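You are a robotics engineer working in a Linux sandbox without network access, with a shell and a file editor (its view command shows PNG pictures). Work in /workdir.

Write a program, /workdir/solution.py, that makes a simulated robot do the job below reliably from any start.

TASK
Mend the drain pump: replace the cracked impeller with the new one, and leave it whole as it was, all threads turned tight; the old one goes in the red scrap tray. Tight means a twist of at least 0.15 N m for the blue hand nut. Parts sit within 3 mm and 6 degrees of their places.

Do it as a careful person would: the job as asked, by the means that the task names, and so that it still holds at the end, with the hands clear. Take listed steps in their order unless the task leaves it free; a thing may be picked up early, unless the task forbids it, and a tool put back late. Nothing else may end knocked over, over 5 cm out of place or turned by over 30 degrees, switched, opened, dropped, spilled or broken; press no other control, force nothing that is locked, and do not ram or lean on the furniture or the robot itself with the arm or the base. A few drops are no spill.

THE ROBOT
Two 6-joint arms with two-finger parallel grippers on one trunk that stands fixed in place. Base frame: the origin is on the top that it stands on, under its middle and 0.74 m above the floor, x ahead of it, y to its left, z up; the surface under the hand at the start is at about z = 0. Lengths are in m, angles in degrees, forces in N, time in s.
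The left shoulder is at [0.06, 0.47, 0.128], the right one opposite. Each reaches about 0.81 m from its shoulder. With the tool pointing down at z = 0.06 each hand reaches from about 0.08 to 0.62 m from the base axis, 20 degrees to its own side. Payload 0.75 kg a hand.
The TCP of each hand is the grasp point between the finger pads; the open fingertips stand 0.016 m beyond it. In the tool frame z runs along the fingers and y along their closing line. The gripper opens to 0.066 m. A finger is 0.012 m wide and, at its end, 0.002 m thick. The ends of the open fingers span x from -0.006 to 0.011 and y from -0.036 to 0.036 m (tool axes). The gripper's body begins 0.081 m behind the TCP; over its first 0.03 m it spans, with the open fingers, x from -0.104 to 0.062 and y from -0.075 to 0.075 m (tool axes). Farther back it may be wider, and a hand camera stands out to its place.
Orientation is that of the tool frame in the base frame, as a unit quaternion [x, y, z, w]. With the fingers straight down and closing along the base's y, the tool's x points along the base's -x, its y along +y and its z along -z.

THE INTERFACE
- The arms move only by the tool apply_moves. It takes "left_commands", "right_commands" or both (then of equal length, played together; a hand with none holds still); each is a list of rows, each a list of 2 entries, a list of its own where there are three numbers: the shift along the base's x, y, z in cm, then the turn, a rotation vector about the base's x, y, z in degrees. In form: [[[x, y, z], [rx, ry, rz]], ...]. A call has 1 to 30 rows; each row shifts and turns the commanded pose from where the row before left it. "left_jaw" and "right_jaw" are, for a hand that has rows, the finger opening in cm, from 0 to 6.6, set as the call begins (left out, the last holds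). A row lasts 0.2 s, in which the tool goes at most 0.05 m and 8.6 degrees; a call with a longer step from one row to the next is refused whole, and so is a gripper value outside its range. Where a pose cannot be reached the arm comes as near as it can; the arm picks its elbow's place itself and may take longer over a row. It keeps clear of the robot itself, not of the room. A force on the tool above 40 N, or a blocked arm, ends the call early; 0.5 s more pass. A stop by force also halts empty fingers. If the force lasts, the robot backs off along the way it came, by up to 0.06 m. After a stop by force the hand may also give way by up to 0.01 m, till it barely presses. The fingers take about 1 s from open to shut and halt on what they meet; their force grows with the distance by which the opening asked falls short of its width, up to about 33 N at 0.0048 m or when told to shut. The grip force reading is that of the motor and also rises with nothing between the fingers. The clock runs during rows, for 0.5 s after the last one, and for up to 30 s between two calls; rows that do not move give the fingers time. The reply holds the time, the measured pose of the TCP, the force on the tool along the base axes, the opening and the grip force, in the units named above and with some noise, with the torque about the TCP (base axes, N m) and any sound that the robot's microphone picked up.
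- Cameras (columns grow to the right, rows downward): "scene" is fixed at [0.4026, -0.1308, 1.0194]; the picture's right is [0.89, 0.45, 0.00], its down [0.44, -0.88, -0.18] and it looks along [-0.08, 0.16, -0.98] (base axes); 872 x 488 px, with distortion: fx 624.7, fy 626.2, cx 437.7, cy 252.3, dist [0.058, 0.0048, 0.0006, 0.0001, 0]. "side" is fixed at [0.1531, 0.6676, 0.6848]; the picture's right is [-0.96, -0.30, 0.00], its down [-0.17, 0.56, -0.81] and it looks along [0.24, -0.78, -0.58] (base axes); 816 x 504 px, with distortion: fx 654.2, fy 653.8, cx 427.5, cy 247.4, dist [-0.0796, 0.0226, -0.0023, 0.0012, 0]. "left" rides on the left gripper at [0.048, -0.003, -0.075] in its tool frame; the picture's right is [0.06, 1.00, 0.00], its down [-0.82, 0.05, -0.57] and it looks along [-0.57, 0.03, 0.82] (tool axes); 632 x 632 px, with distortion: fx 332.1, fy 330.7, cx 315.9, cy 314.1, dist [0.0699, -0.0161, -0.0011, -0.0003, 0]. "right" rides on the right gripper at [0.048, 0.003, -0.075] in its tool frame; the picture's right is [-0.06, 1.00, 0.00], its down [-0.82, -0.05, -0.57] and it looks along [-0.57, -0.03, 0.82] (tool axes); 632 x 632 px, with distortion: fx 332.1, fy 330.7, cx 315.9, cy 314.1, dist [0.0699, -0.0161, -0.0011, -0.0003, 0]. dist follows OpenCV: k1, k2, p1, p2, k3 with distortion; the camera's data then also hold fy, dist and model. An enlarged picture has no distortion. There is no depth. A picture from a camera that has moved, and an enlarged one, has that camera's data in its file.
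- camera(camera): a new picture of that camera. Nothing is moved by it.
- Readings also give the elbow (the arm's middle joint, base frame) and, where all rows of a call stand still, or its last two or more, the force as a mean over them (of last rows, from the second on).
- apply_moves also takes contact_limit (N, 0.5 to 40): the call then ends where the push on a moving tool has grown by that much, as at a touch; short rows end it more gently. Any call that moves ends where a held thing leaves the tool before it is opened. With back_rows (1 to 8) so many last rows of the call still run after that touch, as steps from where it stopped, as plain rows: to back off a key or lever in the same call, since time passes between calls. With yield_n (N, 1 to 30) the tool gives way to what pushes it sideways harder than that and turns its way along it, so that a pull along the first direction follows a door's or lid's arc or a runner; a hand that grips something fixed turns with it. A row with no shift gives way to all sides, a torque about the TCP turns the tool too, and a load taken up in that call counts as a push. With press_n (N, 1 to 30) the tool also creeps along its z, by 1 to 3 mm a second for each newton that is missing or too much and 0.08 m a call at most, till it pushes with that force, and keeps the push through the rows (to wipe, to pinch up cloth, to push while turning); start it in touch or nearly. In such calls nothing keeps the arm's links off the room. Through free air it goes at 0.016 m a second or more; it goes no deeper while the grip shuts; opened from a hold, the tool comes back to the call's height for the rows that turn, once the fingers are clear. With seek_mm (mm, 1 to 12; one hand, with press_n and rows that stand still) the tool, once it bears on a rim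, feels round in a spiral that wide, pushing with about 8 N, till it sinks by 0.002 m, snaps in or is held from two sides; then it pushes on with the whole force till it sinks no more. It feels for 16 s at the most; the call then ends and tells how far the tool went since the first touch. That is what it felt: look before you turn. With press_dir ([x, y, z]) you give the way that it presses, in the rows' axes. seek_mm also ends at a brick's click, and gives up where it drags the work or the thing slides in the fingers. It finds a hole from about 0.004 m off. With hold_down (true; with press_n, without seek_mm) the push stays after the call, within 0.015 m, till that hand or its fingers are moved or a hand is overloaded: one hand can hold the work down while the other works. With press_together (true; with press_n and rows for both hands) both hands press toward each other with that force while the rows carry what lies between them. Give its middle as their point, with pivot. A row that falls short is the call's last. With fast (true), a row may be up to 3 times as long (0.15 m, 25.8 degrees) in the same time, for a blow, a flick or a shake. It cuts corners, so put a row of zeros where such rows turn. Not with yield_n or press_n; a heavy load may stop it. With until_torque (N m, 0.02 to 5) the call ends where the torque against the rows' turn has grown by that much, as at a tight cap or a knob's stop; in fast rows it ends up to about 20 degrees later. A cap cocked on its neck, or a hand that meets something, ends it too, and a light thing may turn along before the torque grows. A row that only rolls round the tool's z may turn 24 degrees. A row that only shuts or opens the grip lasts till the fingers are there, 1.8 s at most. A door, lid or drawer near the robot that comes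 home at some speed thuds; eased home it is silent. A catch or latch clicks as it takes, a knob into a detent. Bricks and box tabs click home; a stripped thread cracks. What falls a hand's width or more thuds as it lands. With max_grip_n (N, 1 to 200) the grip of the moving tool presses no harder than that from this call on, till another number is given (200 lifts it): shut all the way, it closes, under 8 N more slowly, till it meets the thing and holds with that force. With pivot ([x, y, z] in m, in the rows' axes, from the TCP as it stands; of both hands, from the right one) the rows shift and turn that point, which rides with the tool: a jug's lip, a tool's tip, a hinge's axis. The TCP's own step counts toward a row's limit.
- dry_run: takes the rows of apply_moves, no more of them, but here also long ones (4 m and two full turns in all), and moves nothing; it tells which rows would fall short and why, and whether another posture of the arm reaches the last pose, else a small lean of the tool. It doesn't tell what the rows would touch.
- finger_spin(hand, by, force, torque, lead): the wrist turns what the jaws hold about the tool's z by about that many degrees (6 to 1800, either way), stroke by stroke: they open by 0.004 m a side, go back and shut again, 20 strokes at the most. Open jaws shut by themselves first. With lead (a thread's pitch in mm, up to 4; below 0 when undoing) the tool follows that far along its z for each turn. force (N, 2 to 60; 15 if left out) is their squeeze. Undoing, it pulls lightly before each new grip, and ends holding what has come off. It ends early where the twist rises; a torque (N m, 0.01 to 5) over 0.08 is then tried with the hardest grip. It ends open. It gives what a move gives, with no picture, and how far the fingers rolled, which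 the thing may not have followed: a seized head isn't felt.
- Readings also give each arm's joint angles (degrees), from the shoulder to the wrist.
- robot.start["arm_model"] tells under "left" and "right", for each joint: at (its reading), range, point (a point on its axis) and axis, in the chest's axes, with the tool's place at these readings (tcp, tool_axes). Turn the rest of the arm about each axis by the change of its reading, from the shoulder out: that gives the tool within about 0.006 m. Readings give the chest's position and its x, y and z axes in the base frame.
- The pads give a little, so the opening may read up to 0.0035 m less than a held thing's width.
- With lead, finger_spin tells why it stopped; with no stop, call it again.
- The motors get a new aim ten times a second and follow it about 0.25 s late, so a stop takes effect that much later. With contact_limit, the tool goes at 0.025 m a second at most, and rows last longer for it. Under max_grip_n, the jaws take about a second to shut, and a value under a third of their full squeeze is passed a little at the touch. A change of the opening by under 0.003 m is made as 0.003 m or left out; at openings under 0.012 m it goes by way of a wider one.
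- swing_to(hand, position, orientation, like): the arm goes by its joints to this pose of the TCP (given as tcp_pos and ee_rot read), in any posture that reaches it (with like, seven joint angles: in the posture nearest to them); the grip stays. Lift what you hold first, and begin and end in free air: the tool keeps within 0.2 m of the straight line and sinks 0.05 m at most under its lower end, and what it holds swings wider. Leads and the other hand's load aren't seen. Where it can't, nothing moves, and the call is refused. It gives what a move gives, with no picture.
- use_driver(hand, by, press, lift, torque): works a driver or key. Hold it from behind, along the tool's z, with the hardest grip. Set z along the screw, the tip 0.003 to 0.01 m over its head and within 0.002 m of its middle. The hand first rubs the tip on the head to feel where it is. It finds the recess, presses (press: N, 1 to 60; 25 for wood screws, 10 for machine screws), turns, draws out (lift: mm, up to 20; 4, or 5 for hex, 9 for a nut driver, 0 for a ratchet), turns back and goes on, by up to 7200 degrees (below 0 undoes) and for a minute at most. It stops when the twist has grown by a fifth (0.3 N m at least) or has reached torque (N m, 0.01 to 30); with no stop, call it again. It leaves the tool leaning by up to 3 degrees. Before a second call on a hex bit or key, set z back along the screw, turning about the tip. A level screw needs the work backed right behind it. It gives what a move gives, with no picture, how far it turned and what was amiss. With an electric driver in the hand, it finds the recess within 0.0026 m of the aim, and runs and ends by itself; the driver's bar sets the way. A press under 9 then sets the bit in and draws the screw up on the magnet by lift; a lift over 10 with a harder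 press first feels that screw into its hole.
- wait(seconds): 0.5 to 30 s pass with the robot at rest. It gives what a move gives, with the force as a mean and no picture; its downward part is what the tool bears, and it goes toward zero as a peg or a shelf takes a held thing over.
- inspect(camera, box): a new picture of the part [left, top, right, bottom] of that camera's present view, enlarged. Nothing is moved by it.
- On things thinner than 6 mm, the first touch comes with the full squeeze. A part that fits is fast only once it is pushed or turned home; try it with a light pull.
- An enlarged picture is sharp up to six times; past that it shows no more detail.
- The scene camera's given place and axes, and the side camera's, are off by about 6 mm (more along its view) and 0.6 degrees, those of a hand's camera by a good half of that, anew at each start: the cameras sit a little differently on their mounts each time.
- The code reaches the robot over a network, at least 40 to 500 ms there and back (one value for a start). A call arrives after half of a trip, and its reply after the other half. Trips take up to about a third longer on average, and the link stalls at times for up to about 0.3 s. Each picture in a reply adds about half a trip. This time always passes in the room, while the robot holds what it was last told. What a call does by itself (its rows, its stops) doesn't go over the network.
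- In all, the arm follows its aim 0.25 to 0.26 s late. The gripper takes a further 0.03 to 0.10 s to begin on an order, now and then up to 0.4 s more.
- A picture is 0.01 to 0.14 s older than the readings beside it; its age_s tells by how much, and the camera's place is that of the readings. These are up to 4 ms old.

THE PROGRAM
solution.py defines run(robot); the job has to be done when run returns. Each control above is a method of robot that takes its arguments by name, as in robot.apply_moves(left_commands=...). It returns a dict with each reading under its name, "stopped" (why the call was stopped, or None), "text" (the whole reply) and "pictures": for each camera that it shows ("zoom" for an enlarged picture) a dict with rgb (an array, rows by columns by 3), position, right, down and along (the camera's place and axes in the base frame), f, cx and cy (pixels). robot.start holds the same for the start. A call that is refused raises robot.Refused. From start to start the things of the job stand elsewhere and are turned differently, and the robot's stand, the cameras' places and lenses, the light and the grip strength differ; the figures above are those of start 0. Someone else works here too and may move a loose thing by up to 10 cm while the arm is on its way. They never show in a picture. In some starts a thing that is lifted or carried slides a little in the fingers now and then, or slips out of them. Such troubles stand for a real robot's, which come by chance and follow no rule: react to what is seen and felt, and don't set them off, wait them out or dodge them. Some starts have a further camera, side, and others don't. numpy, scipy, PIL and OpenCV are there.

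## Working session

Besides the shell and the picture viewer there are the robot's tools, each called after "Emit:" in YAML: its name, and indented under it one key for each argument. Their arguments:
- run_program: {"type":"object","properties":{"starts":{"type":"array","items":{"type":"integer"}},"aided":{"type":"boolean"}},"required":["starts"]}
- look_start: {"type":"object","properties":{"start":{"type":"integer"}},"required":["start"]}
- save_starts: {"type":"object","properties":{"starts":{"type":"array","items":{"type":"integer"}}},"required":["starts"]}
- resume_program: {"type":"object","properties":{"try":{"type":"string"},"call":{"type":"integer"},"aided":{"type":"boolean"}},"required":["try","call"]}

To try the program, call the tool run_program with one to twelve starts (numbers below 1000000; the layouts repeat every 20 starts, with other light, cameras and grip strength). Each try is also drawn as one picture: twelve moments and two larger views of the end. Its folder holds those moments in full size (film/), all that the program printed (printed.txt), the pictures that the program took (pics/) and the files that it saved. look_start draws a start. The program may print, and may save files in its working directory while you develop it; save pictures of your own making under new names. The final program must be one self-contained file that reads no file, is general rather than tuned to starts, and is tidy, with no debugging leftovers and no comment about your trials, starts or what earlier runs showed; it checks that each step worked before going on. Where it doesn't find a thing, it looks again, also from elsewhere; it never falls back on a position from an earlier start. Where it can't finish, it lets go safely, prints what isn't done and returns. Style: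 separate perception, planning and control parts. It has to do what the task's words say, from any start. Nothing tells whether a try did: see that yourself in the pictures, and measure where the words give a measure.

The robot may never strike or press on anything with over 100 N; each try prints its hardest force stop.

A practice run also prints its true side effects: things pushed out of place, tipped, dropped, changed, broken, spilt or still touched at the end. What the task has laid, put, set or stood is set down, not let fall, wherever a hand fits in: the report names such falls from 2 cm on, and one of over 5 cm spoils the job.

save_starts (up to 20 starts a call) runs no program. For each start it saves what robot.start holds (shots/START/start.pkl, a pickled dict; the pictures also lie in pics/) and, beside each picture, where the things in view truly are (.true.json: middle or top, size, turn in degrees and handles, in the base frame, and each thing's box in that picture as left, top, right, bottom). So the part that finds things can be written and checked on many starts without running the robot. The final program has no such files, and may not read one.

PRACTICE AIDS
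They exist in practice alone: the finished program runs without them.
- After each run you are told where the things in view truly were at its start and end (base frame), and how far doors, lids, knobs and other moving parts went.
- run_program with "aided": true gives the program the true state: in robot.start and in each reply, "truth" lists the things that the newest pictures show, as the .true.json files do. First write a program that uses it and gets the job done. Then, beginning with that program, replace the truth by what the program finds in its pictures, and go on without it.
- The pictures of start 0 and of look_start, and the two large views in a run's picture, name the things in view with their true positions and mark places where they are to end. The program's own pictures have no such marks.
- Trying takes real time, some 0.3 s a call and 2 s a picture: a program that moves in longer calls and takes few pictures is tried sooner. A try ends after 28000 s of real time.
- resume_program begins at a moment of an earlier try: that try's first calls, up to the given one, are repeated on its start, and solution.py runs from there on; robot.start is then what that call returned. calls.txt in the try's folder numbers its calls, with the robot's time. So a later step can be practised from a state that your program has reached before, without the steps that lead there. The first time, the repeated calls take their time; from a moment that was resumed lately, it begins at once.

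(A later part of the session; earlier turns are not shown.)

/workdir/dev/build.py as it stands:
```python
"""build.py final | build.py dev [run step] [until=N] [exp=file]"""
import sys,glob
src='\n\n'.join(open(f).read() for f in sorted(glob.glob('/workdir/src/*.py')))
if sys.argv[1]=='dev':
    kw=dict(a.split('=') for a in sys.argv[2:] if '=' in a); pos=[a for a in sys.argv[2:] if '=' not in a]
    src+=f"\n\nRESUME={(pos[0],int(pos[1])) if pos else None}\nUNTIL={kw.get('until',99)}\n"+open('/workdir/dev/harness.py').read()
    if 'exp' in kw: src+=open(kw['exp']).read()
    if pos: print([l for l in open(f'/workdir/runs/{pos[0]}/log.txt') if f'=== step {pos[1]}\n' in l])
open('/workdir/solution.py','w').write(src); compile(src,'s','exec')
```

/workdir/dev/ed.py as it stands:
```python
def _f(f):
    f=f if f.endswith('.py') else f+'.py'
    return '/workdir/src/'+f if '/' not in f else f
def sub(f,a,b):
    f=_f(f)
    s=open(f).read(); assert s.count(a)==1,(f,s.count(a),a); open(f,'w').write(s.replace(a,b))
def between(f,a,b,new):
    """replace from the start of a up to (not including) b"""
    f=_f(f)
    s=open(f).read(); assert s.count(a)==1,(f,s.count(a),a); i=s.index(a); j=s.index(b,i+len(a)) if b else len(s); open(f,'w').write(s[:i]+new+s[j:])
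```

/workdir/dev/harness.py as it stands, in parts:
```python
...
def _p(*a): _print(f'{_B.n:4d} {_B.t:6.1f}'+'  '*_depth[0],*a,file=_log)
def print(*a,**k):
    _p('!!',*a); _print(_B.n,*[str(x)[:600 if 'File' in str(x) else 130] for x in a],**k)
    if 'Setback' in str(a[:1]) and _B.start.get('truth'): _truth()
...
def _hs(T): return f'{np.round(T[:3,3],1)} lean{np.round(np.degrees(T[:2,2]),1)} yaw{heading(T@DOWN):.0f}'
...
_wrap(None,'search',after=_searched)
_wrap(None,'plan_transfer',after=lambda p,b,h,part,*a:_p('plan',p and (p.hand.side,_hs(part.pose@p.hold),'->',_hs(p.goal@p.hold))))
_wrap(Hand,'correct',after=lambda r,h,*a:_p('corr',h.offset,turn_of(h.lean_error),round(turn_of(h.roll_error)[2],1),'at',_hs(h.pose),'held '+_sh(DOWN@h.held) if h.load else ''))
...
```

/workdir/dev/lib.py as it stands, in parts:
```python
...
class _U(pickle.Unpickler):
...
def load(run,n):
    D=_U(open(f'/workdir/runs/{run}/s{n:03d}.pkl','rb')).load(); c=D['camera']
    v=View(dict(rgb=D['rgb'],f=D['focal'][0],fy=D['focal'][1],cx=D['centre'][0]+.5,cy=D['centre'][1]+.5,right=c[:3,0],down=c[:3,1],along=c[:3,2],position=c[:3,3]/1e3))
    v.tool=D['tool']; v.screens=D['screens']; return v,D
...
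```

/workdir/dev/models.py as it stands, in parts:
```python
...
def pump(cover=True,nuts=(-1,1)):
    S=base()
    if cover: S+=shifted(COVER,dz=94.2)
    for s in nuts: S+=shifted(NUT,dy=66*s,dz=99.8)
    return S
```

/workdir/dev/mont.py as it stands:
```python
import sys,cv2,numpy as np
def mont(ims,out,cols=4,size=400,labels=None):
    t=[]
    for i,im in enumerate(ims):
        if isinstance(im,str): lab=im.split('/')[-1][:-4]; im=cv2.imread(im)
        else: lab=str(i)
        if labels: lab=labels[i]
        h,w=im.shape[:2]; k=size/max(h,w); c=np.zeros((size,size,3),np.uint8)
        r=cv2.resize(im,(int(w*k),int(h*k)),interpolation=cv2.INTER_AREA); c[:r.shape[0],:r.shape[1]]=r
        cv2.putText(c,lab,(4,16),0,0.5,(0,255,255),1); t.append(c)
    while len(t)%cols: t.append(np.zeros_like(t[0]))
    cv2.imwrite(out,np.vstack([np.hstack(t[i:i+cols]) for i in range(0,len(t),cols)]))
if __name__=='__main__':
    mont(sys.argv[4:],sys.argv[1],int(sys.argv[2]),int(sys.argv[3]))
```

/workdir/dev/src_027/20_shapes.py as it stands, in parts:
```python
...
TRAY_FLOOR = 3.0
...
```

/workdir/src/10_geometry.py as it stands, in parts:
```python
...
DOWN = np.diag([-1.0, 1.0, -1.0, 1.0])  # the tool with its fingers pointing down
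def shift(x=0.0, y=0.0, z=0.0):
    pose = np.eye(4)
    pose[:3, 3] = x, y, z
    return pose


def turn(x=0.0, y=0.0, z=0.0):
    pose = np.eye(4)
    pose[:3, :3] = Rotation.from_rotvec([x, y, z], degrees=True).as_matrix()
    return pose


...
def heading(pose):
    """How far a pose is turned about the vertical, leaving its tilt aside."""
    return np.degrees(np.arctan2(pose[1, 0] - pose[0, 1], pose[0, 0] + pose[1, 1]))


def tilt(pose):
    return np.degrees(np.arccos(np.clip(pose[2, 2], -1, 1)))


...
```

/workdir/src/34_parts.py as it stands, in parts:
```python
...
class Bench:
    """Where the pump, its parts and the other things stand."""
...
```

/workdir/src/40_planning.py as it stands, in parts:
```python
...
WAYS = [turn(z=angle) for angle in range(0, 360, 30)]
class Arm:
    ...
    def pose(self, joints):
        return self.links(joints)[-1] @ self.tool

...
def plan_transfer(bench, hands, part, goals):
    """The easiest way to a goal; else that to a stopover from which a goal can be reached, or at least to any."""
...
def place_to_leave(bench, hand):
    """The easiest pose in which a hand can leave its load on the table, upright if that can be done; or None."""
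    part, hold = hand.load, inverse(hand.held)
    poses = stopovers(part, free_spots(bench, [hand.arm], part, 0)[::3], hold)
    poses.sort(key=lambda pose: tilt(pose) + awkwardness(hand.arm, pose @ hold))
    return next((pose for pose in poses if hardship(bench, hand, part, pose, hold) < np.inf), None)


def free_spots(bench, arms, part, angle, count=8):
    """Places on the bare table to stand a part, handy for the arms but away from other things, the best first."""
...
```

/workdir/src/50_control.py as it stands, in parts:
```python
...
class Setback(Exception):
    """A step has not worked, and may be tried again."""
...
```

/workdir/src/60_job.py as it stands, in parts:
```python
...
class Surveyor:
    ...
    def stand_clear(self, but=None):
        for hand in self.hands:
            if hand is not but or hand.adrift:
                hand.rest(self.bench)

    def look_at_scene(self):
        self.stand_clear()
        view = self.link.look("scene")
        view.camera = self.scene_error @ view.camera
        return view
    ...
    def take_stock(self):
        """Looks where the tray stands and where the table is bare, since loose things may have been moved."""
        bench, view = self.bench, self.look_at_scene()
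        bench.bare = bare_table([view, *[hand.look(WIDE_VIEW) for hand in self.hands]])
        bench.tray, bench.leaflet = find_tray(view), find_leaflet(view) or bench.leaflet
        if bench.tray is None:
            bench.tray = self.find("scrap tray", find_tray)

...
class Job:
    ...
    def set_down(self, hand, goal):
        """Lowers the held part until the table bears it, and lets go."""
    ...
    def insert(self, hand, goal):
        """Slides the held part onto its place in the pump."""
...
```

```bash
cd /workdir; cat > dev/t54.py <<'E'
import sys,time; sys.path.insert(0,'/workdir/dev')
from lib import *
import lib
from multiprocessing import Pool
def hs(T): return f'{np.round(T[:3,3]).astype(int)} t{tilt(T@DOWN):.0f} y{heading(T@DOWN):.0f}'
_fv=None
def job(run,i):
    global _fv
    j=lib._U(open(f'/workdir/runs/{run}/job{i}.pkl','rb')).load()[0]
    if _fv is None:
        for n in range(8,30):
            v,D=load('027_start40',n)
            if v.rgb.shape[0]==v.rgb.shape[1] and v.focal[0]/v.size[0]>0.6: _fv=v; break
    for p,q in zip(j.bench.parts,Bench().parts): p.rights=q.rights
    for h in j.hands:
        if not hasattr(h,'first_view'): h.first_view=_fv; h.adrift=False
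    return j
def goals_for(j,part,kind):
    b=j.bench
    if kind=='off':
        spots={h.arm:free_spots(b,[h.arm],part,heading(part.pose)) for h in j.hands}; return lambda arm,hold:spots[arm]
    if kind=='scrap':
        floor=b.tray@shift(z=TRAY_FLOOR); return lambda arm,hold:[floor@w for w in WAYS]
    seat=b.pump@shift(z=part.thread)@part.seat; g=[seat@turn(z=a) for a in range(0,360,part.period or 15)]
    return lambda arm,hold:g
def show(p,part): return None if p is None else f'{p.hand.side[0]} {hs(part.pose@p.hold)}>{hs(p.goal@p.hold)}'+(f' STOP tilt{tilt(p.goal):.0f}' if p.is_stopover else '')
def one(run):
    out=[run]
    for i,(k,kind) in {1:(0,'off'),2:(1,'off'),3:(2,'off'),4:(3,'off'),5:(4,'scrap'),6:(5,'on'),7:(3,'on'),8:(2,'on'),9:(0,'on'),10:(1,'on')}.items():
        try: j=job(run,i)
        except Exception as e: continue
        part=j.bench.parts[k]
        if part.pose is None: continue
        t=time.process_time(); p=plan_transfer(j.bench,j.hands,part,goals_for(j,part,kind))
        dt=time.process_time()-t
        if i in (3,5,8) or p is None or p.is_stopover or dt>3: out.append(f'  {i} {show(p,part)} {dt:.1f}s')
    return '\n'.join(out)
if __name__=='__main__':
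    runs=sorted(os.path.basename(r) for r in glob.glob('/workdir/runs/027_*'))+['026_start23','026_start31','026_start35','026_start39']
    with Pool(8) as P:
        for o in P.map(one,runs): print(o)
E
nproc; OMP_NUM_THREADS=1 OPENBLAS_NUM_THREADS=1 timeout 550 python3 dev/t54.py
```

```text
2
027_start40
  3 l [332  54 149] t0 y-0>[140 100  55] t0 y0 0.4s
  5 r [331  52 107] t16 y60>[ 442 -140   32] t16 y1 0.1s
  8 l [139 100  56] t0 y0>[332  54 149] t0 y-0 0.1s
027_start41
  3 l [328  47 149] t0 y0>[200 200  55] t0 y0 0.2s
  5 r [326  46 107] t16 y45>[ 416 -154   32] t16 y-4 0.1s
  8 l [199 200  55] t0 y0>[328  47 149] t0 y0 0.1s
027_start42
  3 l [279  53 149] t0 y0>[420 200  55] t0 y0 0.3s
  5 r [277  52 107] t16 y30>[ 276 -288   32] t16 y-0 0.1s
  8 l [423 198  53] t0 y0>[279  53 149] t0 y1 0.1s
027_start44
  3 l [331  49 149] t0 y0>[340 260  55] t0 y0 0.2s
  5 r [330  47 107] t16 y60>[ 260 -158   32] t16 y-4 0.1s
  8 l [339 258  56] t0 y-0>[331  49 149] t0 y-0 0.0s
027_start46
  3 r [333  -5 150] t8 y30>[ 119 -121   56] t8 y30 0.3s
  5 r [333  -5 106] t8 y-0>[ 443 -186   31] t8 y-7 0.1s
  8 r [ 121 -120   57] t8 y30>[333  -5 150] t8 y30 0.1s
027_start47
  3 l [271  89 149] t0 y0>[260 300  55] t0 y0 0.3s
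  5 r [269  86 107] t24 y60>[ 269 -248   32] t24 y-1 0.1s
  8 l [260 301  56] t0 y0>[271  89 149] t0 y1 0.1s
027_start48
  3 l [226 101 149] t0 y0>[320 440  55] t0 y0 0.2s
  5 r [225  98 107] t24 y60>[ 225 -240   32] t24 y-0 0.1s
  8 l [323 437  53] t0 y0>[226 101 149] t0 y1 0.1s
027_start50
  3 l [283 107 149] t0 y0>[280 340  55] t0 y0 0.3s
  5 r [281 104 107] t24 y60>[ 277 -228   32] t24 y0 0.1s
  8 l [281 339  54] t0 y0>[283 107 149] t0 y0 0.1s
027_start52
  3 l [284 107 149] t0 y0>[440 400  55] t0 y0 0.2s
  5 r [283 104 107] t24 y60>[ 283 -232   32] t24 y0 0.1s
  8 l [440 398  56] t0 y0>[284 107 149] t0 y0 0.1s
027_start54
  3 None 1.8s
  5 r [184 103 107] t16 y75>[ 182 -235   32] t16 y-15 0.1s
  8 r [ 364 -195   57] t0 y0>[ 420 -320   55] t0 y0 STOP tilt0 4.6s
027_start57
  3 l [231  99 149] t0 y0>[360 360  55] t0 y0 0.3s
  5 r [229  96 107] t24 y60>[ 233 -246   32] t24 y-0 0.1s
  8 l [360 363  53] t0 y-0>[231  99 149] t0 y-0 0.1s
027_start58
  3 l [328  98 149] t0 y0>[140  20  55] t0 y0 0.3s
  5 l [324  98 107] t32 y0>[ 326 -110   32] t32 y-66 0.1s
  8 l [140  18  55] t0 y0>[328  98 149] t0 y-0 0.1s
  10 l [ 34 164  17] t40 y3>[316 300  19] t50 y-0 STOP tilt90 4.3s
026_start23
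  3 l [277 102 149] t0 y-0>[100 220  55] t0 y0 0.2s
  5 l [275 102 107] t16 y-0>[ 229 -116   32] t16 y-76 0.1s
  8 l [100 214  56] t0 y0>[277 102 149] t0 y0 0.1s
026_start31
  3 l [278 100 149] t0 y0>[480 340  55] t0 y0 0.3s
  5 r [276  97 107] t24 y60>[ 271 -238   32] t24 y1 0.1s
  8 l [483 338  54] t0 y-0>[278 100 149] t0 y5 0.1s
026_start35
  3 l [333  54 149] t0 y0>[160 160  55] t0 y0 0.3s
  5 r [332  52 107] t16 y60>[ 330 -286   32] t16 y-0 0.1s
  8 l [163 159  54] t0 y0>[333  54 149] t0 y-5 0.1s
026_start39
  3 l [285 100 149] t0 y0>[180 240  55] t0 y0 0.2s
  5 r [283  97 107] t24 y60>[ 281 -244   32] t24 y0 0.1s
  8 l [181 239  55] t0 y0>[285 100 149] t0 y-0 0.1s
```

```bash
cd /workdir; cat > /tmp/e2.py <<'E'
from ed import *
f='60_job'
sub(f,'''        for hand in self.hands:
            place = place_to_leave(self.bench, hand) if hand.load else None
            if place is not None:
                self.set_down(hand, place)
''','''        for hand in self.hands:
            if hand.load:
                self.eyes.take_stock()
                place = place_to_leave(self.bench, hand)
                if place is None:
                    raise Setback(f"there is no room to set the {hand.load.name} down")
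                self.set_down(hand, place)
''')
sub('dev/harness.py'.replace('dev/','/workdir/dev/'),'''_p('plan',p and (p.hand.side,_hs(part.pose@p.hold),'->',_hs(p.goal@p.hold)))''','''_p('plan',p and (p.hand.side,_hs(part.pose@p.hold),'->',_hs(p.goal@p.hold),p.is_stopover))''')
E
PYTHONPATH=dev python3 /tmp/e2.py; python3 dev/build.py dev; sed -n 1,400p src/60_job.py | sed -n 170,440p
```

```text
# ======================================================================================
# Control: the job
# ======================================================================================

STROKE_RISE = 0.9  # how far a nut travels in one full stroke of the wrist
TIGHT = 0.30       # N m as read: the 0.15 N m asked for, the wrist's friction and a margin


class Job:
    def __init__(self, robot):
        link, self.bench = Link(robot), Bench()
        self.hands = [Hand(link, "left"), Hand(link, "right")]
        self.eyes = Surveyor(link, self.bench, self.hands)

    # ---- picking up

    def plan(self, part, goals):
        if part.pose is None:
            self.eyes.search_for(part)
        plan = plan_transfer(self.bench, self.hands, part, goals)
        if plan is None:
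            part.lose()
            raise Setback(f"no hand can take the {part.name} to its place")
        self.eyes.stand_clear(but=plan.hand)
        if not plan.hand.aligned:
            self.eyes.align(plan.hand)
        return plan

    def sight(self, hand, part, reach):
        if part.fitted:
            self.eyes.take_bearings(hand)
        else:
            self.eyes.spot(hand, part, reach)

    def reach_for(self, part, goals):
        """Brings the open fingers round a part, in a way that lets them take it to one of the goals."""
        for _ in range(3):
            plan = self.plan(part, goals)
            hand, expected = plan.hand, part.pose
            hand.travel(self.bench, shift(z=max(25, headroom(part, expected))) @ expected @ plan.hold)
            hand.set_jaws(part.opening)
            self.sight(hand, part, reach=60)
            move, rotation = step_between(expected, part.pose)
            if np.linalg.norm(move[:2]) < 12 and np.linalg.norm(rotation) < 10:
                break
        hand.settle(shift(z=20) @ part.pose @ plan.hold, aside=1.5)
        hand.move(part.pose @ plan.hold)
        self.sight(hand, part, reach=24)
        hand.settle(part.pose @ plan.hold, aside=0.8)
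        return plan

    def pick_up(self, part, plan):
        hand = plan.hand
        if part.thread and part.fitted:
            self.unscrew(hand, part)
        else:
            hand.grip(part)
        held = centred(part.nearest(inverse(hand.pose) @ part.pose, inverse(plan.hold)))
        lifted, step = shift(z=headroom(part, part.pose)) @ part.pose, 7 if part.pose[2, 3] > 60 else 50
        part.lose()
        if hand.creep(placed(hand.pose, (lifted @ inverse(held))[:3, 3]), step, force=30, lag=15):
            raise Setback(f"the {part.name} doesn't come away")
        hand.load, hand.held = part, held
        self.eyes.check_load(hand, hand.look())

    def fetch(self, part, goals):
        """Picks a part up so that it can be taken to a goal, and returns the hand that holds it and that goal."""
        for _ in range(4):
            plan = self.reach_for(part, goals)
            self.pick_up(part, plan)
            if not plan.is_stopover:
                return plan.hand, plan.goal
            self.set_down(plan.hand, plan.goal)
        raise Setback(f"the {part.name} can't be laid so that a hand can take it to its place")

    # ---- putting down

    def set_down(self, hand, goal):
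        """Lowers the held part until the table bears it, and lets go."""
        part = hand.load
        hand.travel(self.bench, shift(z=45) @ goal @ inverse(hand.held))
        self.eyes.check_load(hand, hand.look())
        tool = goal @ inverse(hand.held)
        if hand.creep(shift(z=10) @ tool, step=9, force=10, lag=14):
            raise Setback(f"something is in the way of the {part.name}")
        if not hand.creep(shift(z=-25) @ tool, step=3, force=8):
            raise Setback(f"the {part.name} doesn't meet the table")
        hand.let_go()
        part.pose = levelled(part.pose) if tilt(goal) < 5 else None
        hand.lift(45)
        if part.pose is None:
            self.eyes.search_for(part)
        else:
            self.eyes.spot(hand, part, reach=24)

    def hover(self, hand, above):
        """Brings the held part exactly to a pose over the pump."""
        for _ in range(4):
            self.eyes.take_bearings(hand)
            move, rotation = step_between(hand.pose @ hand.held, above)
            if np.linalg.norm(move[:2]) < 0.6 and abs(move[2]) < 2 and np.linalg.norm(rotation[:2]) < 1.5:
                return
            hand.settle(above @ inverse(hand.held), aside=0.4)

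    def feel_in(self, hand, goal):
        """Lowers the held part, sliding it toward its place where it bears on a rim. Tells whether it went in."""
        tool = goal @ inverse(hand.held)
        for _ in range(4):
            hand.creep(shift(z=-10) @ tool, step=3.5, force=14, lag=7)
            self.eyes.take_bearings(hand)
            miss = step_between(hand.pose @ hand.held, goal)[0]
            if -miss[2] < (5 if hand.load.thread else 2.4):
                return True
            hand.relax()
            tool = shift(*(hand.pose - tool)[:2, 3] + miss[:2] + unit(miss[:2])) @ tool
            hand.move(shift(z=hand.pose[2, 3] - tool[2, 3] - 1) @ tool, learning=0)
        return False

    def insert(self, hand, goal):
        """Slides the held part onto its place in the pump."""
        part = hand.load
        above = shift(z=part.mouth + 3 - goal[2, 3]) @ goal
        hand.travel(self.bench, shift(z=12) @ above @ inverse(hand.held))
        for _ in range(5):
            self.hover(hand, above)
            if self.feel_in(hand, goal):
                return
            hand.relax()
            hand.move(above @ inverse(hand.held))
        raise Setback(f"the {part.name} doesn't go onto its place")

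    # ---- the nuts

    def wind_back(self, hand, nut, twist):
        """Opens the fingers, turns the hand to the start of a stroke and takes hold of the nut again."""
        hand.relax(opening=nut.opening)
        if hand.adrift:
            raise Setback(f"the {hand.side} hand has to take a new hold of the nut")
        hand.roll(twist - hand.twist)
        if hand.settle(nut.pose @ hold_on(nut, heading(hand.pose @ DOWN) - heading(nut.pose), 0), aside=1.0) > 3.5:
            raise Setback(f"the {hand.side} hand doesn't come to rest at the nut")
        hand.grip(nut)

    def follow_thread(self, nut, rise):
        seat = self.bench.pump @ nut.seat
        nut.pose = shift(z=np.clip(nut.pose[2, 3] + rise - seat[2, 3], 0, nut.thread)) @ seat

    def unscrew(self, hand, nut):
        """Turns a nut stroke by stroke, until it follows a light pull."""
        for _ in range(14):
            self.wind_back(hand, nut, -ROLL_LIMIT)
            hand.roll(ROLL_LIMIT - hand.twist, rise=STROKE_RISE)
            self.follow_thread(nut, STROKE_RISE)
            before = hand.pose[2, 3]
            hand.lift(5, learning=0)
            if hand.pose[2, 3] - before > 2 and hand.reading("contact_force")[2] > -10:
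                self.follow_thread(nut, nut.thread)
                nut.pose = shift(z=hand.pose[2, 3] - before) @ nut.pose
                return
            hand.relax()
        raise Setback("a nut doesn't come off")

    def screw_on(self, hand, nut):
        """Turns a nut stroke by stroke, and in small steps at the end, until the wrist reads a tight twist."""
        for _ in range(14):
            self.follow_thread(nut, -STROKE_RISE)
            self.wind_back(hand, nut, ROLL_LIMIT)
            hand.lift(-2, learning=0)
            hand.roll(-ROLL_LIMIT - hand.twist, rise=-STROKE_RISE, rate=8, until_torque=0.12)
            for _ in range(24):
                if hand.twist < 5 - ROLL_LIMIT:
                    break
                hand.roll(-3)
                if hand.reading("wrist_torque")[2] >= TIGHT:
                    hand.relax()
                    return
            hand.relax()
        nut.seated = False
        raise Setback("a nut doesn't come tight")

    # ---- the steps; each may be called again after a setback

    def take_off(self, part):
        self.eyes.take_stock()
        if part.pose is None:
            self.eyes.search_for(part)
        if part.pose[2, 3] > 60:
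            spots = {hand.arm: free_spots(self.bench, [hand.arm], part, heading(part.pose)) for hand in self.hands}
            self.set_down(*self.fetch(part, lambda arm, hold: spots[arm]))

    def scrap(self, part):
        self.eyes.take_stock()
        if part.pose is None:
            self.eyes.search_for(part)
        if not self.bench.in_tray(part):
            floor = self.bench.tray @ shift(z=TRAY_FLOOR)
            self.set_down(*self.fetch(part, lambda arm, hold: [floor @ way for way in WAYS]))
            self.eyes.take_stock()
        if not self.bench.in_tray(part):
            part.lose()
            raise Setback(f"the {part.name} isn't in the tray")

    def put_on(self, part):
        if part.seated:
            return
        seat = self.bench.pump @ shift(z=part.thread) @ part.seat
        goals = [seat @ turn(z=angle) for angle in range(0, 360, part.period or 15)]
        hand, goal = self.fetch(part, lambda arm, hold: goals)
        self.insert(hand, goal)
        hand.let_go()
        part.fitted = True
        hand.lift(20)
        self.eyes.check_seated(hand, part, rise=part.thread)

    def fasten(self, nut):
        self.put_on(nut)
        self.follow_thread(nut, 0)
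        plan = self.reach_for(nut, lambda arm, hold: [nut.pose])
        hand = plan.hand
        self.screw_on(hand, nut)
        hand.set_jaws(nut.opening)
        hand.lift(25)
        hand.travel(self.bench, shift(z=25) @ nut.pose @ plan.hold)
        self.eyes.check_seated(hand, nut)

    def steps(self):
        bench = self.bench
        return [("find the pump and the parts", self.eyes.survey, ()),
                *[(f"take the {part.name} off", self.take_off, (part,))
                  for part in (*bench.nuts, bench.cover, bench.sieve)],
```

Emit:
run_program:
  starts: [52,54,57,58,42,65,69,73,76,63,79,75]
  aided: true

```text
start 52: the program ran to its end; ended at 805 s after 506 calls; force stops 0; side effects: none; picture: runs/030_start52/film.png
truly, at the start (base frame, m): new impeller middle [0.127, 0.081, 0.014], turned 35.0 degrees; fluff sieve middle [0.28, 0.1, 0.103], turned -90.0 degrees; pump cover middle [0.28, 0.1, 0.121], turned -90.0 degrees; blue hand nut middle [0.28, 0.166, 0.113], turned -90.0 degrees; blue hand nut middle [0.28, 0.034, 0.113], turned -90.0 degrees; red scrap tray top [0.28, -0.24, 0.003], turned -90.0 degrees; red scrap tray middle [0.28, -0.24, 0.018], turned -90.0 degrees; leaflet middle [0.526, 0.021, 0.133], turned -108.0 degrees
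truly, at the end (base frame, m): new impeller middle [0.28, 0.101, 0.092], turned 30.0 degrees; fluff sieve middle [0.189, 0.324, 0.015], turned -88.0 degrees; pump cover middle [0.443, 0.399, 0.027], turned -90.0 degrees; blue hand nut middle [0.112, 0.209, 0.013], turned -107.0 degrees; blue hand nut middle [0.342, 0.296, 0.013], turned -73.0 degrees; cracked impeller middle [0.284, -0.24, 0.018], turned -152.0 degrees; red scrap tray top [0.28, -0.24, 0.003], turned -90.0 degrees; leaflet middle [0.526, 0.021, 0.133], turned -108.0 degrees; red scrap tray middle [0.28, -0.24, 0.018], turned -90.0 degrees
355 Setback: the sieve isn't where it was.
375 Setback: the fingers didn't close on the sieve.
395 Setback: the fingers didn't close on the sieve.
416 Setback: the fingers didn't close on the sieve.
440 Setback: the fingers didn't close on the sieve.
459 Setback: the fingers didn't close on the sieve.
482 Setback: the fingers didn't close on the sieve.
505 Setback: the fingers didn't close on the sieve.
506 FAILED at step 7

start 54: the program ran to its end; ended at 870 s after 691 calls; force stops 0; side effects: none; picture: runs/030_start54/film.png
truly, at the start (base frame, m): new impeller middle [0.152, -0.047, 0.014], turned -173.0 degrees; fluff sieve middle [0.18, 0.1, 0.103], turned -90.0 degrees; pump cover middle [0.18, 0.1, 0.121], turned -90.0 degrees; blue hand nut middle [0.18, 0.166, 0.113], turned -90.0 degrees; blue hand nut middle [0.18, 0.034, 0.113], turned -90.0 degrees; red scrap tray top [0.18, -0.24, 0.003], turned -90.0 degrees; leaflet middle [0.512, 0.081, 0.133], turned -78.0 degrees; red scrap tray middle [0.18, -0.24, 0.018], turned -90.0 degrees
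truly, at the end (base frame, m): new impeller middle [0.18, 0.099, 0.092], turned -150.0 degrees; fluff sieve middle [0.18, 0.099, 0.103], turned -90.0 degrees; pump cover middle [0.18, 0.1, 0.121], turned -90.0 degrees; blue hand nut middle [0.18, 0.166, 0.113], turned -119.0 degrees; blue hand nut middle [0.18, 0.034, 0.113], turned -104.0 degrees; cracked impeller middle [0.182, -0.237, 0.018], turned -175.0 degrees; red scrap tray top [0.18, -0.24, 0.003], turned -90.0 degrees; red scrap tray middle [0.18, -0.24, 0.018], turned -90.0 degrees
691 DONE

start 57: the program ran to its end; ended at 852 s after 628 calls; force stops 0; side effects: none; picture: runs/030_start57/film.png
truly, at the start (base frame, m): new impeller middle [0.305, -0.084, 0.014], turned -148.0 degrees; fluff sieve middle [0.23, 0.1, 0.103], turned -90.0 degrees; pump cover middle [0.23, 0.1, 0.121], turned -90.0 degrees; blue hand nut middle [0.23, 0.166, 0.113], turned -90.0 degrees; blue hand nut middle [0.23, 0.034, 0.113], turned -90.0 degrees; red scrap tray top [0.23, -0.24, 0.003], turned -90.0 degrees; red scrap tray middle [0.23, -0.24, 0.018], turned -90.0 degrees; leaflet middle [0.549, 0.016, 0.133], turned -72.0 degrees
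truly, at the end (base frame, m): new impeller middle [0.23, 0.099, 0.092], turned -90.0 degrees; fluff sieve middle [0.229, 0.099, 0.103], turned -90.0 degrees; pump cover middle [0.231, 0.099, 0.121], turned -90.0 degrees; blue hand nut middle [0.23, 0.166, 0.113], turned -97.0 degrees; blue hand nut middle [0.23, 0.034, 0.113], turned -102.0 degrees; cracked impeller middle [0.235, -0.243, 0.018], turned -149.0 degrees; red scrap tray top [0.23, -0.24, 0.003], turned -90.0 degrees; red scrap tray middle [0.23, -0.24, 0.018], turned -90.0 degrees
628 DONE

start 58: the program ran to its end; ended at 1074 s after 815 calls; force stops 0; side effects: none; picture: runs/030_start58/film.png
truly, at the start (base frame, m): new impeller middle [0.431, 0.03, 0.014], turned -37.0 degrees; fluff sieve middle [0.33, 0.1, 0.103], turned -90.0 degrees; pump cover middle [0.33, 0.1, 0.121], turned -90.0 degrees; blue hand nut middle [0.33, 0.166, 0.113], turned -90.0 degrees; blue hand nut middle [0.33, 0.034, 0.113], turned -90.0 degrees; red scrap tray top [0.33, -0.111, 0.003], turned -6.0 degrees; red scrap tray middle [0.33, -0.111, 0.018], turned -6.0 degrees; leaflet middle [0.674, 0.188, 0.133], turned -76.0 degrees
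truly, at the end (base frame, m): new impeller middle [0.33, 0.101, 0.092], turned -31.0 degrees; fluff sieve middle [0.329, 0.1, 0.103], turned -89.0 degrees; pump cover middle [0.33, 0.099, 0.121], turned -90.0 degrees; blue hand nut middle [0.33, 0.166, 0.113], turned -127.0 degrees; blue hand nut middle [0.33, 0.034, 0.113], turned -104.0 degrees; cracked impeller middle [0.332, -0.116, 0.018], turned -159.0 degrees; red scrap tray top [0.33, -0.111, 0.003], turned -6.0 degrees
815 DONE

start 42: the program ran to its end; ended at 890 s after 680 calls; force stops 0; side effects: none; picture: runs/030_start42/film.png
truly, at the start (base frame, m): new impeller middle [0.097, -0.111, 0.014], turned 160.0 degrees; fluff sieve middle [0.28, 0.05, 0.103], turned -90.0 degrees; pump cover middle [0.28, 0.05, 0.121], turned -90.0 degrees; blue hand nut middle [0.28, 0.116, 0.113], turned -90.0 degrees; blue hand nut middle [0.28, -0.016, 0.113], turned -90.0 degrees; red scrap tray top [0.28, -0.29, 0.003], turned -90.0 degrees; red scrap tray middle [0.28, -0.29, 0.018], turned -90.0 degrees; leaflet middle [0.66, 0.093, 0.133], turned -88.0 degrees
truly, at the end (base frame, m): new impeller middle [0.28, 0.05, 0.092], turned -151.0 degrees; fluff sieve middle [0.281, 0.05, 0.103], turned -90.0 degrees; pump cover middle [0.281, 0.049, 0.121], turned -90.0 degrees; blue hand nut middle [0.28, 0.116, 0.113], turned -94.0 degrees; blue hand nut middle [0.28, -0.016, 0.113], turned 113.0 degrees; cracked impeller middle [0.282, -0.291, 0.018], turned -118.0 degrees; red scrap tray top [0.28, -0.29, 0.003], turned -90.0 degrees; red scrap tray middle [0.28, -0.29, 0.018], turned -90.0 degrees
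680 DONE

start 65: the program ran to its end; ended at 1081 s after 767 calls; force stops 0; side effects: none; picture: runs/030_start65/film.png
truly, at the start (base frame, m): new impeller middle [0.169, -0.043, 0.014], turned -121.0 degrees; fluff sieve middle [0.28, 0.1, 0.103], turned -90.0 degrees; pump cover middle [0.28, 0.1, 0.121], turned -90.0 degrees; blue hand nut middle [0.28, 0.166, 0.113], turned -90.0 degrees; blue hand nut middle [0.28, 0.034, 0.113], turned -90.0 degrees; red scrap tray top [0.28, -0.24, 0.003], turned -90.0 degrees; red scrap tray middle [0.28, -0.24, 0.018], turned -90.0 degrees; leaflet middle [0.571, 0.014, 0.133], turned -95.0 degrees
truly, at the end (base frame, m): new impeller middle [0.28, 0.099, 0.092], turned -92.0 degrees; fluff sieve middle [0.28, 0.1, 0.103], turned -90.0 degrees; pump cover middle [0.281, 0.099, 0.121], turned -90.0 degrees; blue hand nut middle [0.28, 0.166, 0.113], turned -95.0 degrees; blue hand nut middle [0.28, 0.034, 0.113], turned 33.0 degrees; cracked impeller middle [0.282, -0.245, 0.018], turned -151.0 degrees; red scrap tray top [0.28, -0.24, 0.003], turned -90.0 degrees; red scrap tray middle [0.28, -0.24, 0.018], turned -90.0 degrees
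385 Setback: the sieve doesn't sit on its place.
426 Setback: the sieve doesn't sit on its place.
767 DONE

start 69: the program ran to its end; ended at 878 s after 661 calls; force stops 0; side effects: none; picture: runs/030_start69/film.png
truly, at the start (base frame, m): new impeller middle [0.292, -0.039, 0.014], turned -57.0 degrees; fluff sieve middle [0.28, 0.1, 0.103], turned -90.0 degrees; pump cover middle [0.28, 0.1, 0.121], turned -90.0 degrees; blue hand nut middle [0.28, 0.166, 0.113], turned -90.0 degrees; blue hand nut middle [0.28, 0.034, 0.113], turned -90.0 degrees; red scrap tray top [0.28, -0.24, 0.003], turned -90.0 degrees; red scrap tray middle [0.28, -0.24, 0.018], turned -90.0 degrees; leaflet middle [0.607, 0.159, 0.133], turned -101.0 degrees
truly, at the end (base frame, m): new impeller middle [0.28, 0.101, 0.092], turned -30.0 degrees; fluff sieve middle [0.28, 0.1, 0.103], turned -91.0 degrees; pump cover middle [0.281, 0.101, 0.121], turned -90.0 degrees; blue hand nut middle [0.28, 0.166, 0.113], turned -107.0 degrees; blue hand nut middle [0.28, 0.034, 0.113], turned -120.0 degrees; cracked impeller middle [0.283, -0.244, 0.018], turned -152.0 degrees; red scrap tray top [0.28, -0.24, 0.003], turned -90.0 degrees; red scrap tray middle [0.28, -0.24, 0.018], turned -90.0 degrees
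661 DONE

start 73: the program ran to its end; ended at 165 s after 135 calls; force stops 0; side effects: none; picture: runs/030_start73/film.png
truly, at the start (base frame, m): new impeller middle [0.322, -0.026, 0.014], turned -43.0 degrees; fluff sieve middle [0.28, 0.1, 0.103], turned -90.0 degrees; pump cover middle [0.28, 0.1, 0.121], turned -90.0 degrees; blue hand nut middle [0.28, 0.166, 0.113], turned -90.0 degrees; blue hand nut middle [0.28, 0.034, 0.113], turned -90.0 degrees; red scrap tray top [0.28, -0.24, 0.003], turned -90.0 degrees; red scrap tray middle [0.28, -0.24, 0.018], turned -90.0 degrees; leaflet middle [0.565, -0.02, 0.133], turned -85.0 degrees
truly, at the end (base frame, m): new impeller middle [0.322, -0.026, 0.014], turned -43.0 degrees; fluff sieve middle [0.28, 0.1, 0.103], turned -90.0 degrees; pump cover middle [0.28, 0.1, 0.121], turned -90.0 degrees; blue hand nut middle [0.28, 0.166, 0.113], turned -90.0 degrees; blue hand nut middle [0.28, 0.034, 0.113], turned -90.0 degrees; red scrap tray top [0.28, -0.24, 0.003], turned -90.0 degrees; leaflet middle [0.565, -0.02, 0.133], turned -85.0 degrees; red scrap tray middle [0.28, -0.24, 0.018], turned -90.0 degrees
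15 Setback: the pump doesn't show clearly.
32 Setback: the pump doesn't show clearly.
49 Setback: the pump doesn't show clearly.
66 Setback: the pump doesn't show clearly.
83 Setback: the pump doesn't show clearly.
100 Setback: the pump doesn't show clearly.
117 Setback: the pump doesn't show clearly.
134 Setback: the pump doesn't show clearly.
135 FAILED at step 0

start 76: the program ran to its end; ended at 1055 s after 705 calls; force stops 0; side effects: none; picture: runs/030_start76/film.png
truly, at the start (base frame, m): new impeller middle [0.301, -0.085, 0.014], turned 68.0 degrees; fluff sieve middle [0.28, 0.05, 0.103], turned -90.0 degrees; pump cover middle [0.28, 0.05, 0.121], turned -90.0 degrees; blue hand nut middle [0.28, 0.116, 0.113], turned -90.0 degrees; blue hand nut middle [0.28, -0.016, 0.113], turned -90.0 degrees; red scrap tray top [0.331, -0.247, 0.003], turned 138.0 degrees; red scrap tray middle [0.331, -0.247, 0.018], turned 138.0 degrees; leaflet middle [0.57, 0.105, 0.133], turned -86.0 degrees
truly, at the end (base frame, m): new impeller middle [0.28, 0.05, 0.092], turned 90.0 degrees; fluff sieve middle [0.281, 0.049, 0.103], turned -90.0 degrees; pump cover middle [0.281, 0.049, 0.121], turned -90.0 degrees; blue hand nut middle [0.28, 0.116, 0.113], turned -124.0 degrees; blue hand nut middle [0.28, -0.016, 0.113], turned 115.0 degrees; cracked impeller middle [0.335, -0.251, 0.018], turned -131.0 degrees; red scrap tray top [0.331, -0.247, 0.003], turned 138.0 degrees; red scrap tray middle [0.331, -0.247, 0.018], turned 138.0 degrees
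394 Setback: the cover isn't where it was.
705 DONE

start 63: the program ran to its end; ended at 941 s after 658 calls; force stops 0; side effects: none; picture: runs/030_start63/film.png
truly, at the start (base frame, m): new impeller middle [0.179, 0.104, 0.014], turned 162.0 degrees; fluff sieve middle [0.28, 0.1, 0.103], turned -90.0 degrees; pump cover middle [0.28, 0.1, 0.121], turned -90.0 degrees; blue hand nut middle [0.28, 0.166, 0.113], turned -90.0 degrees; blue hand nut middle [0.28, 0.034, 0.113], turned -90.0 degrees; red scrap tray top [0.232, -0.122, 0.003], turned 74.0 degrees; leaflet middle [0.611, 0.158, 0.133], turned -102.0 degrees; red scrap tray middle [0.232, -0.122, 0.018], turned 74.0 degrees
truly, at the end (base frame, m): new impeller middle [0.281, 0.1, 0.092], turned 150.0 degrees; fluff sieve middle [0.28, 0.099, 0.103], turned -90.0 degrees; pump cover middle [0.28, 0.099, 0.121], turned -90.0 degrees; blue hand nut middle [0.28, 0.166, 0.113], turned -127.0 degrees; blue hand nut middle [0.28, 0.034, 0.113], turned -105.0 degrees; cracked impeller middle [0.232, -0.127, 0.018], turned -136.0 degrees; red scrap tray top [0.232, -0.122, 0.003], turned 74.0 degrees
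658 DONE

start 79: the program ran to its end; ended at 1260 s after 849 calls; force stops 0; side effects: none; picture: runs/030_start79/film.png
truly, at the start (base frame, m): new impeller middle [0.303, 0.23, 0.014], turned -94.0 degrees; fluff sieve middle [0.28, 0.1, 0.103], turned -90.0 degrees; pump cover middle [0.28, 0.1, 0.121], turned -90.0 degrees; blue hand nut middle [0.28, 0.166, 0.113], turned -90.0 degrees; blue hand nut middle [0.28, 0.034, 0.113], turned -90.0 degrees; red scrap tray top [0.28, -0.24, 0.003], turned -90.0 degrees; leaflet middle [0.513, 0.214, 0.133], turned -78.0 degrees; red scrap tray middle [0.28, -0.24, 0.018], turned -90.0 degrees
truly, at the end (base frame, m): new impeller middle [0.281, 0.1, 0.092], turned -90.0 degrees; fluff sieve middle [0.279, 0.1, 0.103], turned -88.0 degrees; pump cover middle [0.281, 0.1, 0.121], turned -90.0 degrees; blue hand nut middle [0.28, 0.166, 0.113], turned -146.0 degrees; blue hand nut middle [0.28, 0.034, 0.113], turned -145.0 degrees; cracked impeller middle [0.283, -0.24, 0.018], turned -148.0 degrees; red scrap tray top [0.28, -0.24, 0.003], turned -90.0 degrees; red scrap tray middle [0.28, -0.24, 0.018], turned -90.0 degrees; leaflet middle [0.513, 0.214, 0.133], turned -78.0 degrees
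535 Setback: the hand nut doesn't sit on its place.
849 DONE

start 75: the program ran to its end; ended at 1050 s after 878 calls; force stops 0; side effects: none; picture: runs/030_start75/film.png
truly, at the start (base frame, m): new impeller middle [0.322, -0.166, 0.014], turned -58.0 degrees; fluff sieve middle [0.33, 0.05, 0.103], turned -90.0 degrees; pump cover middle [0.33, 0.05, 0.121], turned -90.0 degrees; blue hand nut middle [0.33, 0.116, 0.113], turned -90.0 degrees; blue hand nut middle [0.33, -0.016, 0.113], turned -90.0 degrees; red scrap tray top [0.33, -0.29, 0.003], turned -90.0 degrees; red scrap tray middle [0.33, -0.29, 0.018], turned -90.0 degrees; leaflet middle [0.617, 0.112, 0.133], turned -110.0 degrees
truly, at the end (base frame, m): new impeller middle [0.33, 0.05, 0.092], turned -31.0 degrees; fluff sieve middle [0.329, 0.051, 0.103], turned -43.0 degrees; pump cover middle [0.331, 0.05, 0.121], turned -90.0 degrees; blue hand nut middle [0.33, 0.116, 0.113], turned -130.0 degrees; blue hand nut middle [0.33, -0.016, 0.113], turned 111.0 degrees; cracked impeller middle [0.333, -0.291, 0.018], turned -149.0 degrees; red scrap tray top [0.33, -0.29, 0.003], turned -90.0 degrees; red scrap tray middle [0.33, -0.29, 0.018], turned -90.0 degrees
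441 Setback: the sieve isn't where it was.
878 DONE
```

```bash
cd /workdir; cat dev/ctx.py dev/see.py; python3 dev/ctx.py 030_start52 345 400 | cut -c1-260; head -30 runs/030_start73/log.txt | cut -c1-220
```

```text
"""ctx.py run call_from call_to : the trace between two calls, compact"""
import sys,re
run,a,b=sys.argv[1],int(sys.argv[2]),int(sys.argv[3]); skip=sys.argv[4] if len(sys.argv)>4 else 'ZZZ'
for l in open(f'/workdir/runs/{run}/log.txt'):
    p=l.split()
    if p and p[0].isdigit() and a<=int(p[0])<=b and not re.search(skip,l):
        l=re.sub(r'\s+',' ',l).replace('[ ','[').replace(' ]',']'); l=re.sub(r'^ ?(\d+) [\d.]+',r'\1',l); print(l[:420 if 'TRUTH' in l else 150])
"""see.py run cols size n n n ..."""
from lib import *
run=sys.argv[1]; out=[]; lab=[]
for n in sys.argv[4:]:
    r=run
    if ':' in n: r,n=n.split(':')
    v,D=load(r,int(n)); out.append(overlay(v,D['bodies'],D['match'].pose)); lab.append(f"{n} q{D['match'].quality:.2f}")
mont(out,'/workdir/v/m.png',int(sys.argv[2]),int(sys.argv[3]),lab)
345 step miss [0.3 -0.7 1.9] z 104.4 F [-0.3 0.1 4.3] 
346 step miss [0.5 -0.5 4.9] z 104.1 F [-0.3 2. 16.8] 
347 search#45 IMPELLER 1 q=0.85 n=141 d [0.1 0.1 0.2] [0.2 0.8 0.6] at [0.6 0.1 24.8] 
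347 search#46 PUMP 1 q=0.89 n=410 d [0.1 0.2 0.4] [0. -0. 0.] at [284.1 107.3 0.4] 
347 corr [-0.5 -0.9 0.3] [-2.2 -1.5 0.] 0.4 at [284.9 106.2 103.7] lean[-0.2 -0.1] yaw-5 held [-0.6 0.1 -24.8] r[-0.2 0.5 3.9] 
347 > let_go 
350 > check_seated left w=31.5 new impeller 
351 search#47 PUMP 1 q=0.93 n=549 d [0.1 -0.6 -0.3] [-0. 0. -0.] at [284.1 106.5 -0.3] 
351 corr [-0.5 -0.4 0.6] [-2.2 -1.5 0.] 0.4 at [285. 105.7 124.9] lean[0.1 -0.3] yaw-5 
351 search#48 IMPELLER 1 q=0.89 n=204 d [-0. 0.6 -0.2] [0.4 -0. -0.7] at [283.9 106.6 79.] 
351 === step 7 
351 > put_on sieve 
351 > fetch sieve 
351 > reach_for sieve 
351 plan ('left', '[240.2 280.4 25.5] lean[0. 0.] yaw-0', '->', '[284. 107.1 114.] lean[0. 0.] yaw0', False) 
353 travel left [240.2 280.4 70.5] lean[0. 0.] yaw-0 miss [-0.5 2.6 -1.4] bias [-0.1 -0.6 0.2 -0. -0.7 0.1] 
355 search#49 SIEVE 1 q=0.05 n=176 d [5.6 5.7 8.8] [0. 0. 0.] at [245.8 286.1 8.4] 
355 search#50 SIEVE 1 q=0.04 n=172 d [6.4 6.9 20.2] [0. 0. 0.] at [246.6 287.3 11.7] 
355 !! Setback: the sieve isn't where it was. 
356 TRUTH [('impeller', [280, 99, 92], 29.0, 0), ('ff sieve', [189, 324, 15], -88.0, 0), ('mp cover', [443, 399, 27], -90.0, 0), ('hand nut', [112, 209, 13], -107.0, 0), ('hand nut', [342, 296, 13], -73.0, 0), ('impeller', [284, -240, 18], -152.0, 0), ('rap tr
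356 > free_hands 
361 travel left [290.2 470. 300.] lean[0. 0.] yaw0 miss [1. 1.7 -2.] bias [-0.2 -0.4 -0.4 -0.1 -0. -0.1] 
361 > put_on sieve 
361 > fetch sieve 
361 > reach_for sieve 
361 > search_for sieve 
362 > finds_at sieve 
362 > finds_on_pump sieve 
362 > look_from_near left w=48.5 
364 travel left [264. 107.1 160.] lean[0. 0.] yaw0 miss [-0.1 -0.8 0.8] bias [0.2 -1. -0.5 -0. -0. 0.4] 
365 search#51 PUMP 2 q=0.97 n=965 d [0.5 0.3 -0.3] [0.1 -0.2 -0.] at [284.6 107.3 -0.3] 
365 corr [-0.6 -0.5 1.] [-2.2 -1.3 0.] 0.3 at [263.9 106.2 161.2] lean[0. -0.2] yaw0 
365 search#52 SIEVE 1 q=0.74 n=147 d [-1.6 -0.1 5.9] [-0.5 0.8 -0.] at [282.4 107. 93.9] 
365 plan ('left', '[282.4 107. 119.9] lean[0. 0.] yaw0', '->', '[284. 107.1 114.] lean[0. 0.] yaw0', False) 
367 travel left [282.4 107. 144.9] lean[0. 0.] yaw0 miss [1.2 -1.6 0.6] bias [-0. -1.1 -0.4 -0.1 -0.1 0.1] 
369 search#53 PUMP 3 q=0.85 n=705 d [-0.5 -0.3 0.4] [-0.1 0.1 0.1] at [283.5 106.8 0.4] 
369 corr [-0.5 -0.3 0.6] [-2.2 -1.5 -0.] 0.4 at [284. 105.9 144.3] lean[0.2 -0.1] yaw-0 
371 settle miss [1.3 0.6 -0.3] [0.1 -0.2 0.1] 
373 search#54 PUMP 3 q=0.77 n=507 d [0.2 0.1 -0.4] [-0.2 0.1 -0.] at [284.2 107.2 -0.4] 
373 corr [-0.8 -0.8 0.9] [-2. -1.5 -0.] 0.4 at [282.4 106.8 120.9] lean[0.3 -0.1] yaw0 
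373 settle miss [0. -0.2 1.] [-0.1 -0.3 0.2] 
373 > pick_up sieve 
375 !! Setback: the fingers didn't close on the sieve. 
376 TRUTH [('impeller', [280, 100, 92], 29.0, 0), ('ff sieve', [189, 324, 15], -88.0, 0), ('mp cover', [443, 399, 27], -90.0, 0), ('hand nut', [112, 209, 13], -107.0, 0), ('hand nut', [342, 296, 13], -73.0, 0), ('impeller', [284, -240, 18], -152.0, 0), ('rap t
376 > free_hands 
381 travel left [290.2 470. 300.] lean[0. 0.] yaw0 miss [2.2 0.3 -4.1] bias [-0. -0.5 -0.1 -0.1 -0.1 -0.] 
381 > put_on sieve 
381 > fetch sieve 
381 > reach_for sieve 
381 > search_for sieve 
382 > finds_at sieve 
382 > finds_on_pump sieve 
382 > look_from_near left w=42.5 
384 travel left [264. 107.1 160.] lean[0. 0.] yaw0 miss [-0.1 -1.9 0.] bias [-0.1 -1.2 -0.7 -0. 0.1 0.] 
385 search#55 PUMP 2 q=0.92 n=940 d [0. 0.1 0.1] [0.2 -0.2 -0.1] at [284. 107.1 0.1] 
385 corr [-0.2 -0.2 0.9] [-2.3 -1.3 0.] 0.3 at [264.5 105.8 160.] lean[-0.3 -0.3] yaw0 
385 search#56 SIEVE 1 q=0.74 n=157 d [-1.4 0. 5.9] [-0.6 1.2 0.1] at [282.6 107.1 93.9] 
385 plan ('left', '[282.6 107.1 119.9] lean[0. 0.] yaw0', '->', '[284. 107.1 114.] lean[0. 0.] yaw-0', False) 
387 travel left [282.6 107.1 144.9] lean[0. 0.] yaw0 miss [1.3 -0.3 1.3] bias [-0.2 -1.1 -0.7 -0. 0.1 -0.3] 
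389 search#57 PUMP 3 q=0.86 n=692 d [-0.1 0. 0.2] [-0.1 0.2 0.1] at [283.9 107.1 0.2] 
389 corr [-0.5 -0.4 0.7] [-2.2 -1.5 -0.] 0.4 at [283.3 107. 144.2] lean[0.1 0.3] yaw-0 
390 settle miss [1.1 0. -0.1] [-0. -0. -0.2] 
392 search#58 PUMP 3 q=0.77 n=490 d [-0.1 0.1 -0.2] [-0.1 0. 0.] at [283.9 107.1 -0.2] 
392 corr [-0.4 -0.7 1.] [-2.1 -1.5 -0.] 0.4 at [283.7 107.4 120.1] lean[0.1 -0.] yaw-0 
393 settle miss [0.4 -0.2 -1.4] [-0. 0.1 0.1] 
393 > pick_up sieve 
395 !! Setback: the fingers didn't close on the sieve. 
396 TRUTH [('impeller', [280, 100, 92], 29.0, 0), ('ff sieve', [189, 324, 15], -88.0, 0), ('mp cover', [443, 399, 27], -90.0, 0), ('hand nut', [112, 209, 13], -107.0, 0), ('hand nut', [342, 296, 13], -73.0, 0), ('impeller', [284, -240, 18], -152.0, 0), ('rap t
396 > free_hands 
   2    0.0 === step 0
   2    0.0 > survey
   2    0.0   > calibrate left w=66.0
   4    4.6     travel left [290.  469.9 300. ] lean[0. 0.] yaw0 miss [ 1.3 -0.6 -3.1] bias [ 1.2 -0.3  1.3 -0.9 -0.8  1.1]
   5    4.6     search#0 ? 1 q=1.00 n=174 d [ 3.3 -0.8 -4.9] [-0.  -0.1 -0.4] at [290.5 468.4 298. ]
   5    4.6   > calibrate right w=66.0
   7    9.4     travel right [ 290.  -470.1  300. ] lean[0. 0.] yaw0 miss [-0.3 -0.9 -4.6] bias [ 1.1 -0.6  1.7 -1.1 -1.4  0.8]
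   8    9.4     search#1 ? 1 q=1.00 n=174 d [ 8.2  0.6 -9.2] [ 0.2 -0.3 -0.1] at [ 293.5 -469.9  292. ]
  12   11.3   search#2 PUMP 4 q=0.34 n=1226 d [ 1.2  5.6 -0.6] [ 0.1 -0.  85.3] at [-20.8 447.6  -0.6]
  12   11.3   search#3 PUMP 4 q=0.89 n=1105 d [-0.3  0.4 -3. ] [-0.1 -0.4 -0.7] at [293.7  98.4  -3. ]
  12   11.3   > look_from_near left w=66.0
  14   17.7     travel left [273.7  98.4 195. ] lean[0. 0.] yaw0 miss [ 0.6 -0.2  1.5] bias [ 0.2 -1.2 -0.9 -0.1  0.1  0.1]
  15   17.7   search#4 PUMP 4 q=0.18 n=1078 d [-5.1  3.1 -6.8] [-0.7  0.2 -1.8] at [288.6 101.5  -9.8]
  15   17.7   search#5 PUMP 4 q=0.38 n=1051 d [-46.7  26.3  -8.7] [4.1 6.4 9.7] at [256.5 110.8 -15.1]
  15   17.7 !! Setback: the pump doesn't show clearly.
  16   17.7 TRUTH [('impeller', [322, -26, 14], -43.0, 0), ('ff sieve', [280, 100, 103], -90.0, 0), ('mp cover', [280, 100, 121], -90.0, 0), ('hand nut', [280, 166, 113], -90.0, 0), ('hand nut', [280, 34, 113], -90.0, 0)
  16   17.7 > free_hands
  21   28.2   travel left [290.  469.9 300. ] lean[0. 0.] yaw0 miss [ 2.7 -0.7 -4.1] bias [ 0.3 -0.3 -0.7  0.1  0.1  0.3]
  21   28.2 > survey
  21   28.2   > calibrate left w=66.0
  23   30.1     travel left [290.  469.9 300. ] lean[0. 0.] yaw0 miss [ 2.8  0.2 -3.5] bias [ 0.1 -0.3 -0.7  0.   0.2  0.1]
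  24   30.1     search#6 ? 1 q=1.00 n=174 d [ 4.5  0.3 -6.6] [-0. -0. -0.] at [293.  470.4 296.3]
  24   30.1   > calibrate right w=66.0
  26   32.3     travel right [ 290.  -470.1  300. ] lean[0. 0.] yaw0 miss [ 1.7 -0.2 -2. ] bias [ 0.1 -0.5 -0.4 -0.  -0.   0. ]
  27   32.3     search#7 ? 1 q=1.00 n=174 d [ 4.5 -0.3 -6.6] [ 0. -0.  0.] at [ 292.2 -470.2  297.9]
  29   32.3   search#8 PUMP 4 q=0.34 n=1225 d [ 1.5  5.5 -0.6] [ 0.1 -0.  85.3] at [-20.5 447.5  -0.6]
  29   32.3   search#9 PUMP 4 q=0.89 n=1105 d [-0.3  0.3 -2.9] [-0.1 -0.4 -0.6] at [293.7  98.3  -2.9]
  29   32.3   > look_from_near left w=66.0
  31   39.0     travel left [273.7  98.3 195. ] lean[0. 0.] yaw0 miss [-0.2 -2.   3.1] bias [-0.2 -1.7  0.4  0.  -0.3  0.1]
  32   39.0   search#10 PUMP 4 q=0.17 n=1060 d [-4.9 10.2 -0.5] [-0.1  0.1  0.8] at [288.8 108.5  -3.4]
```

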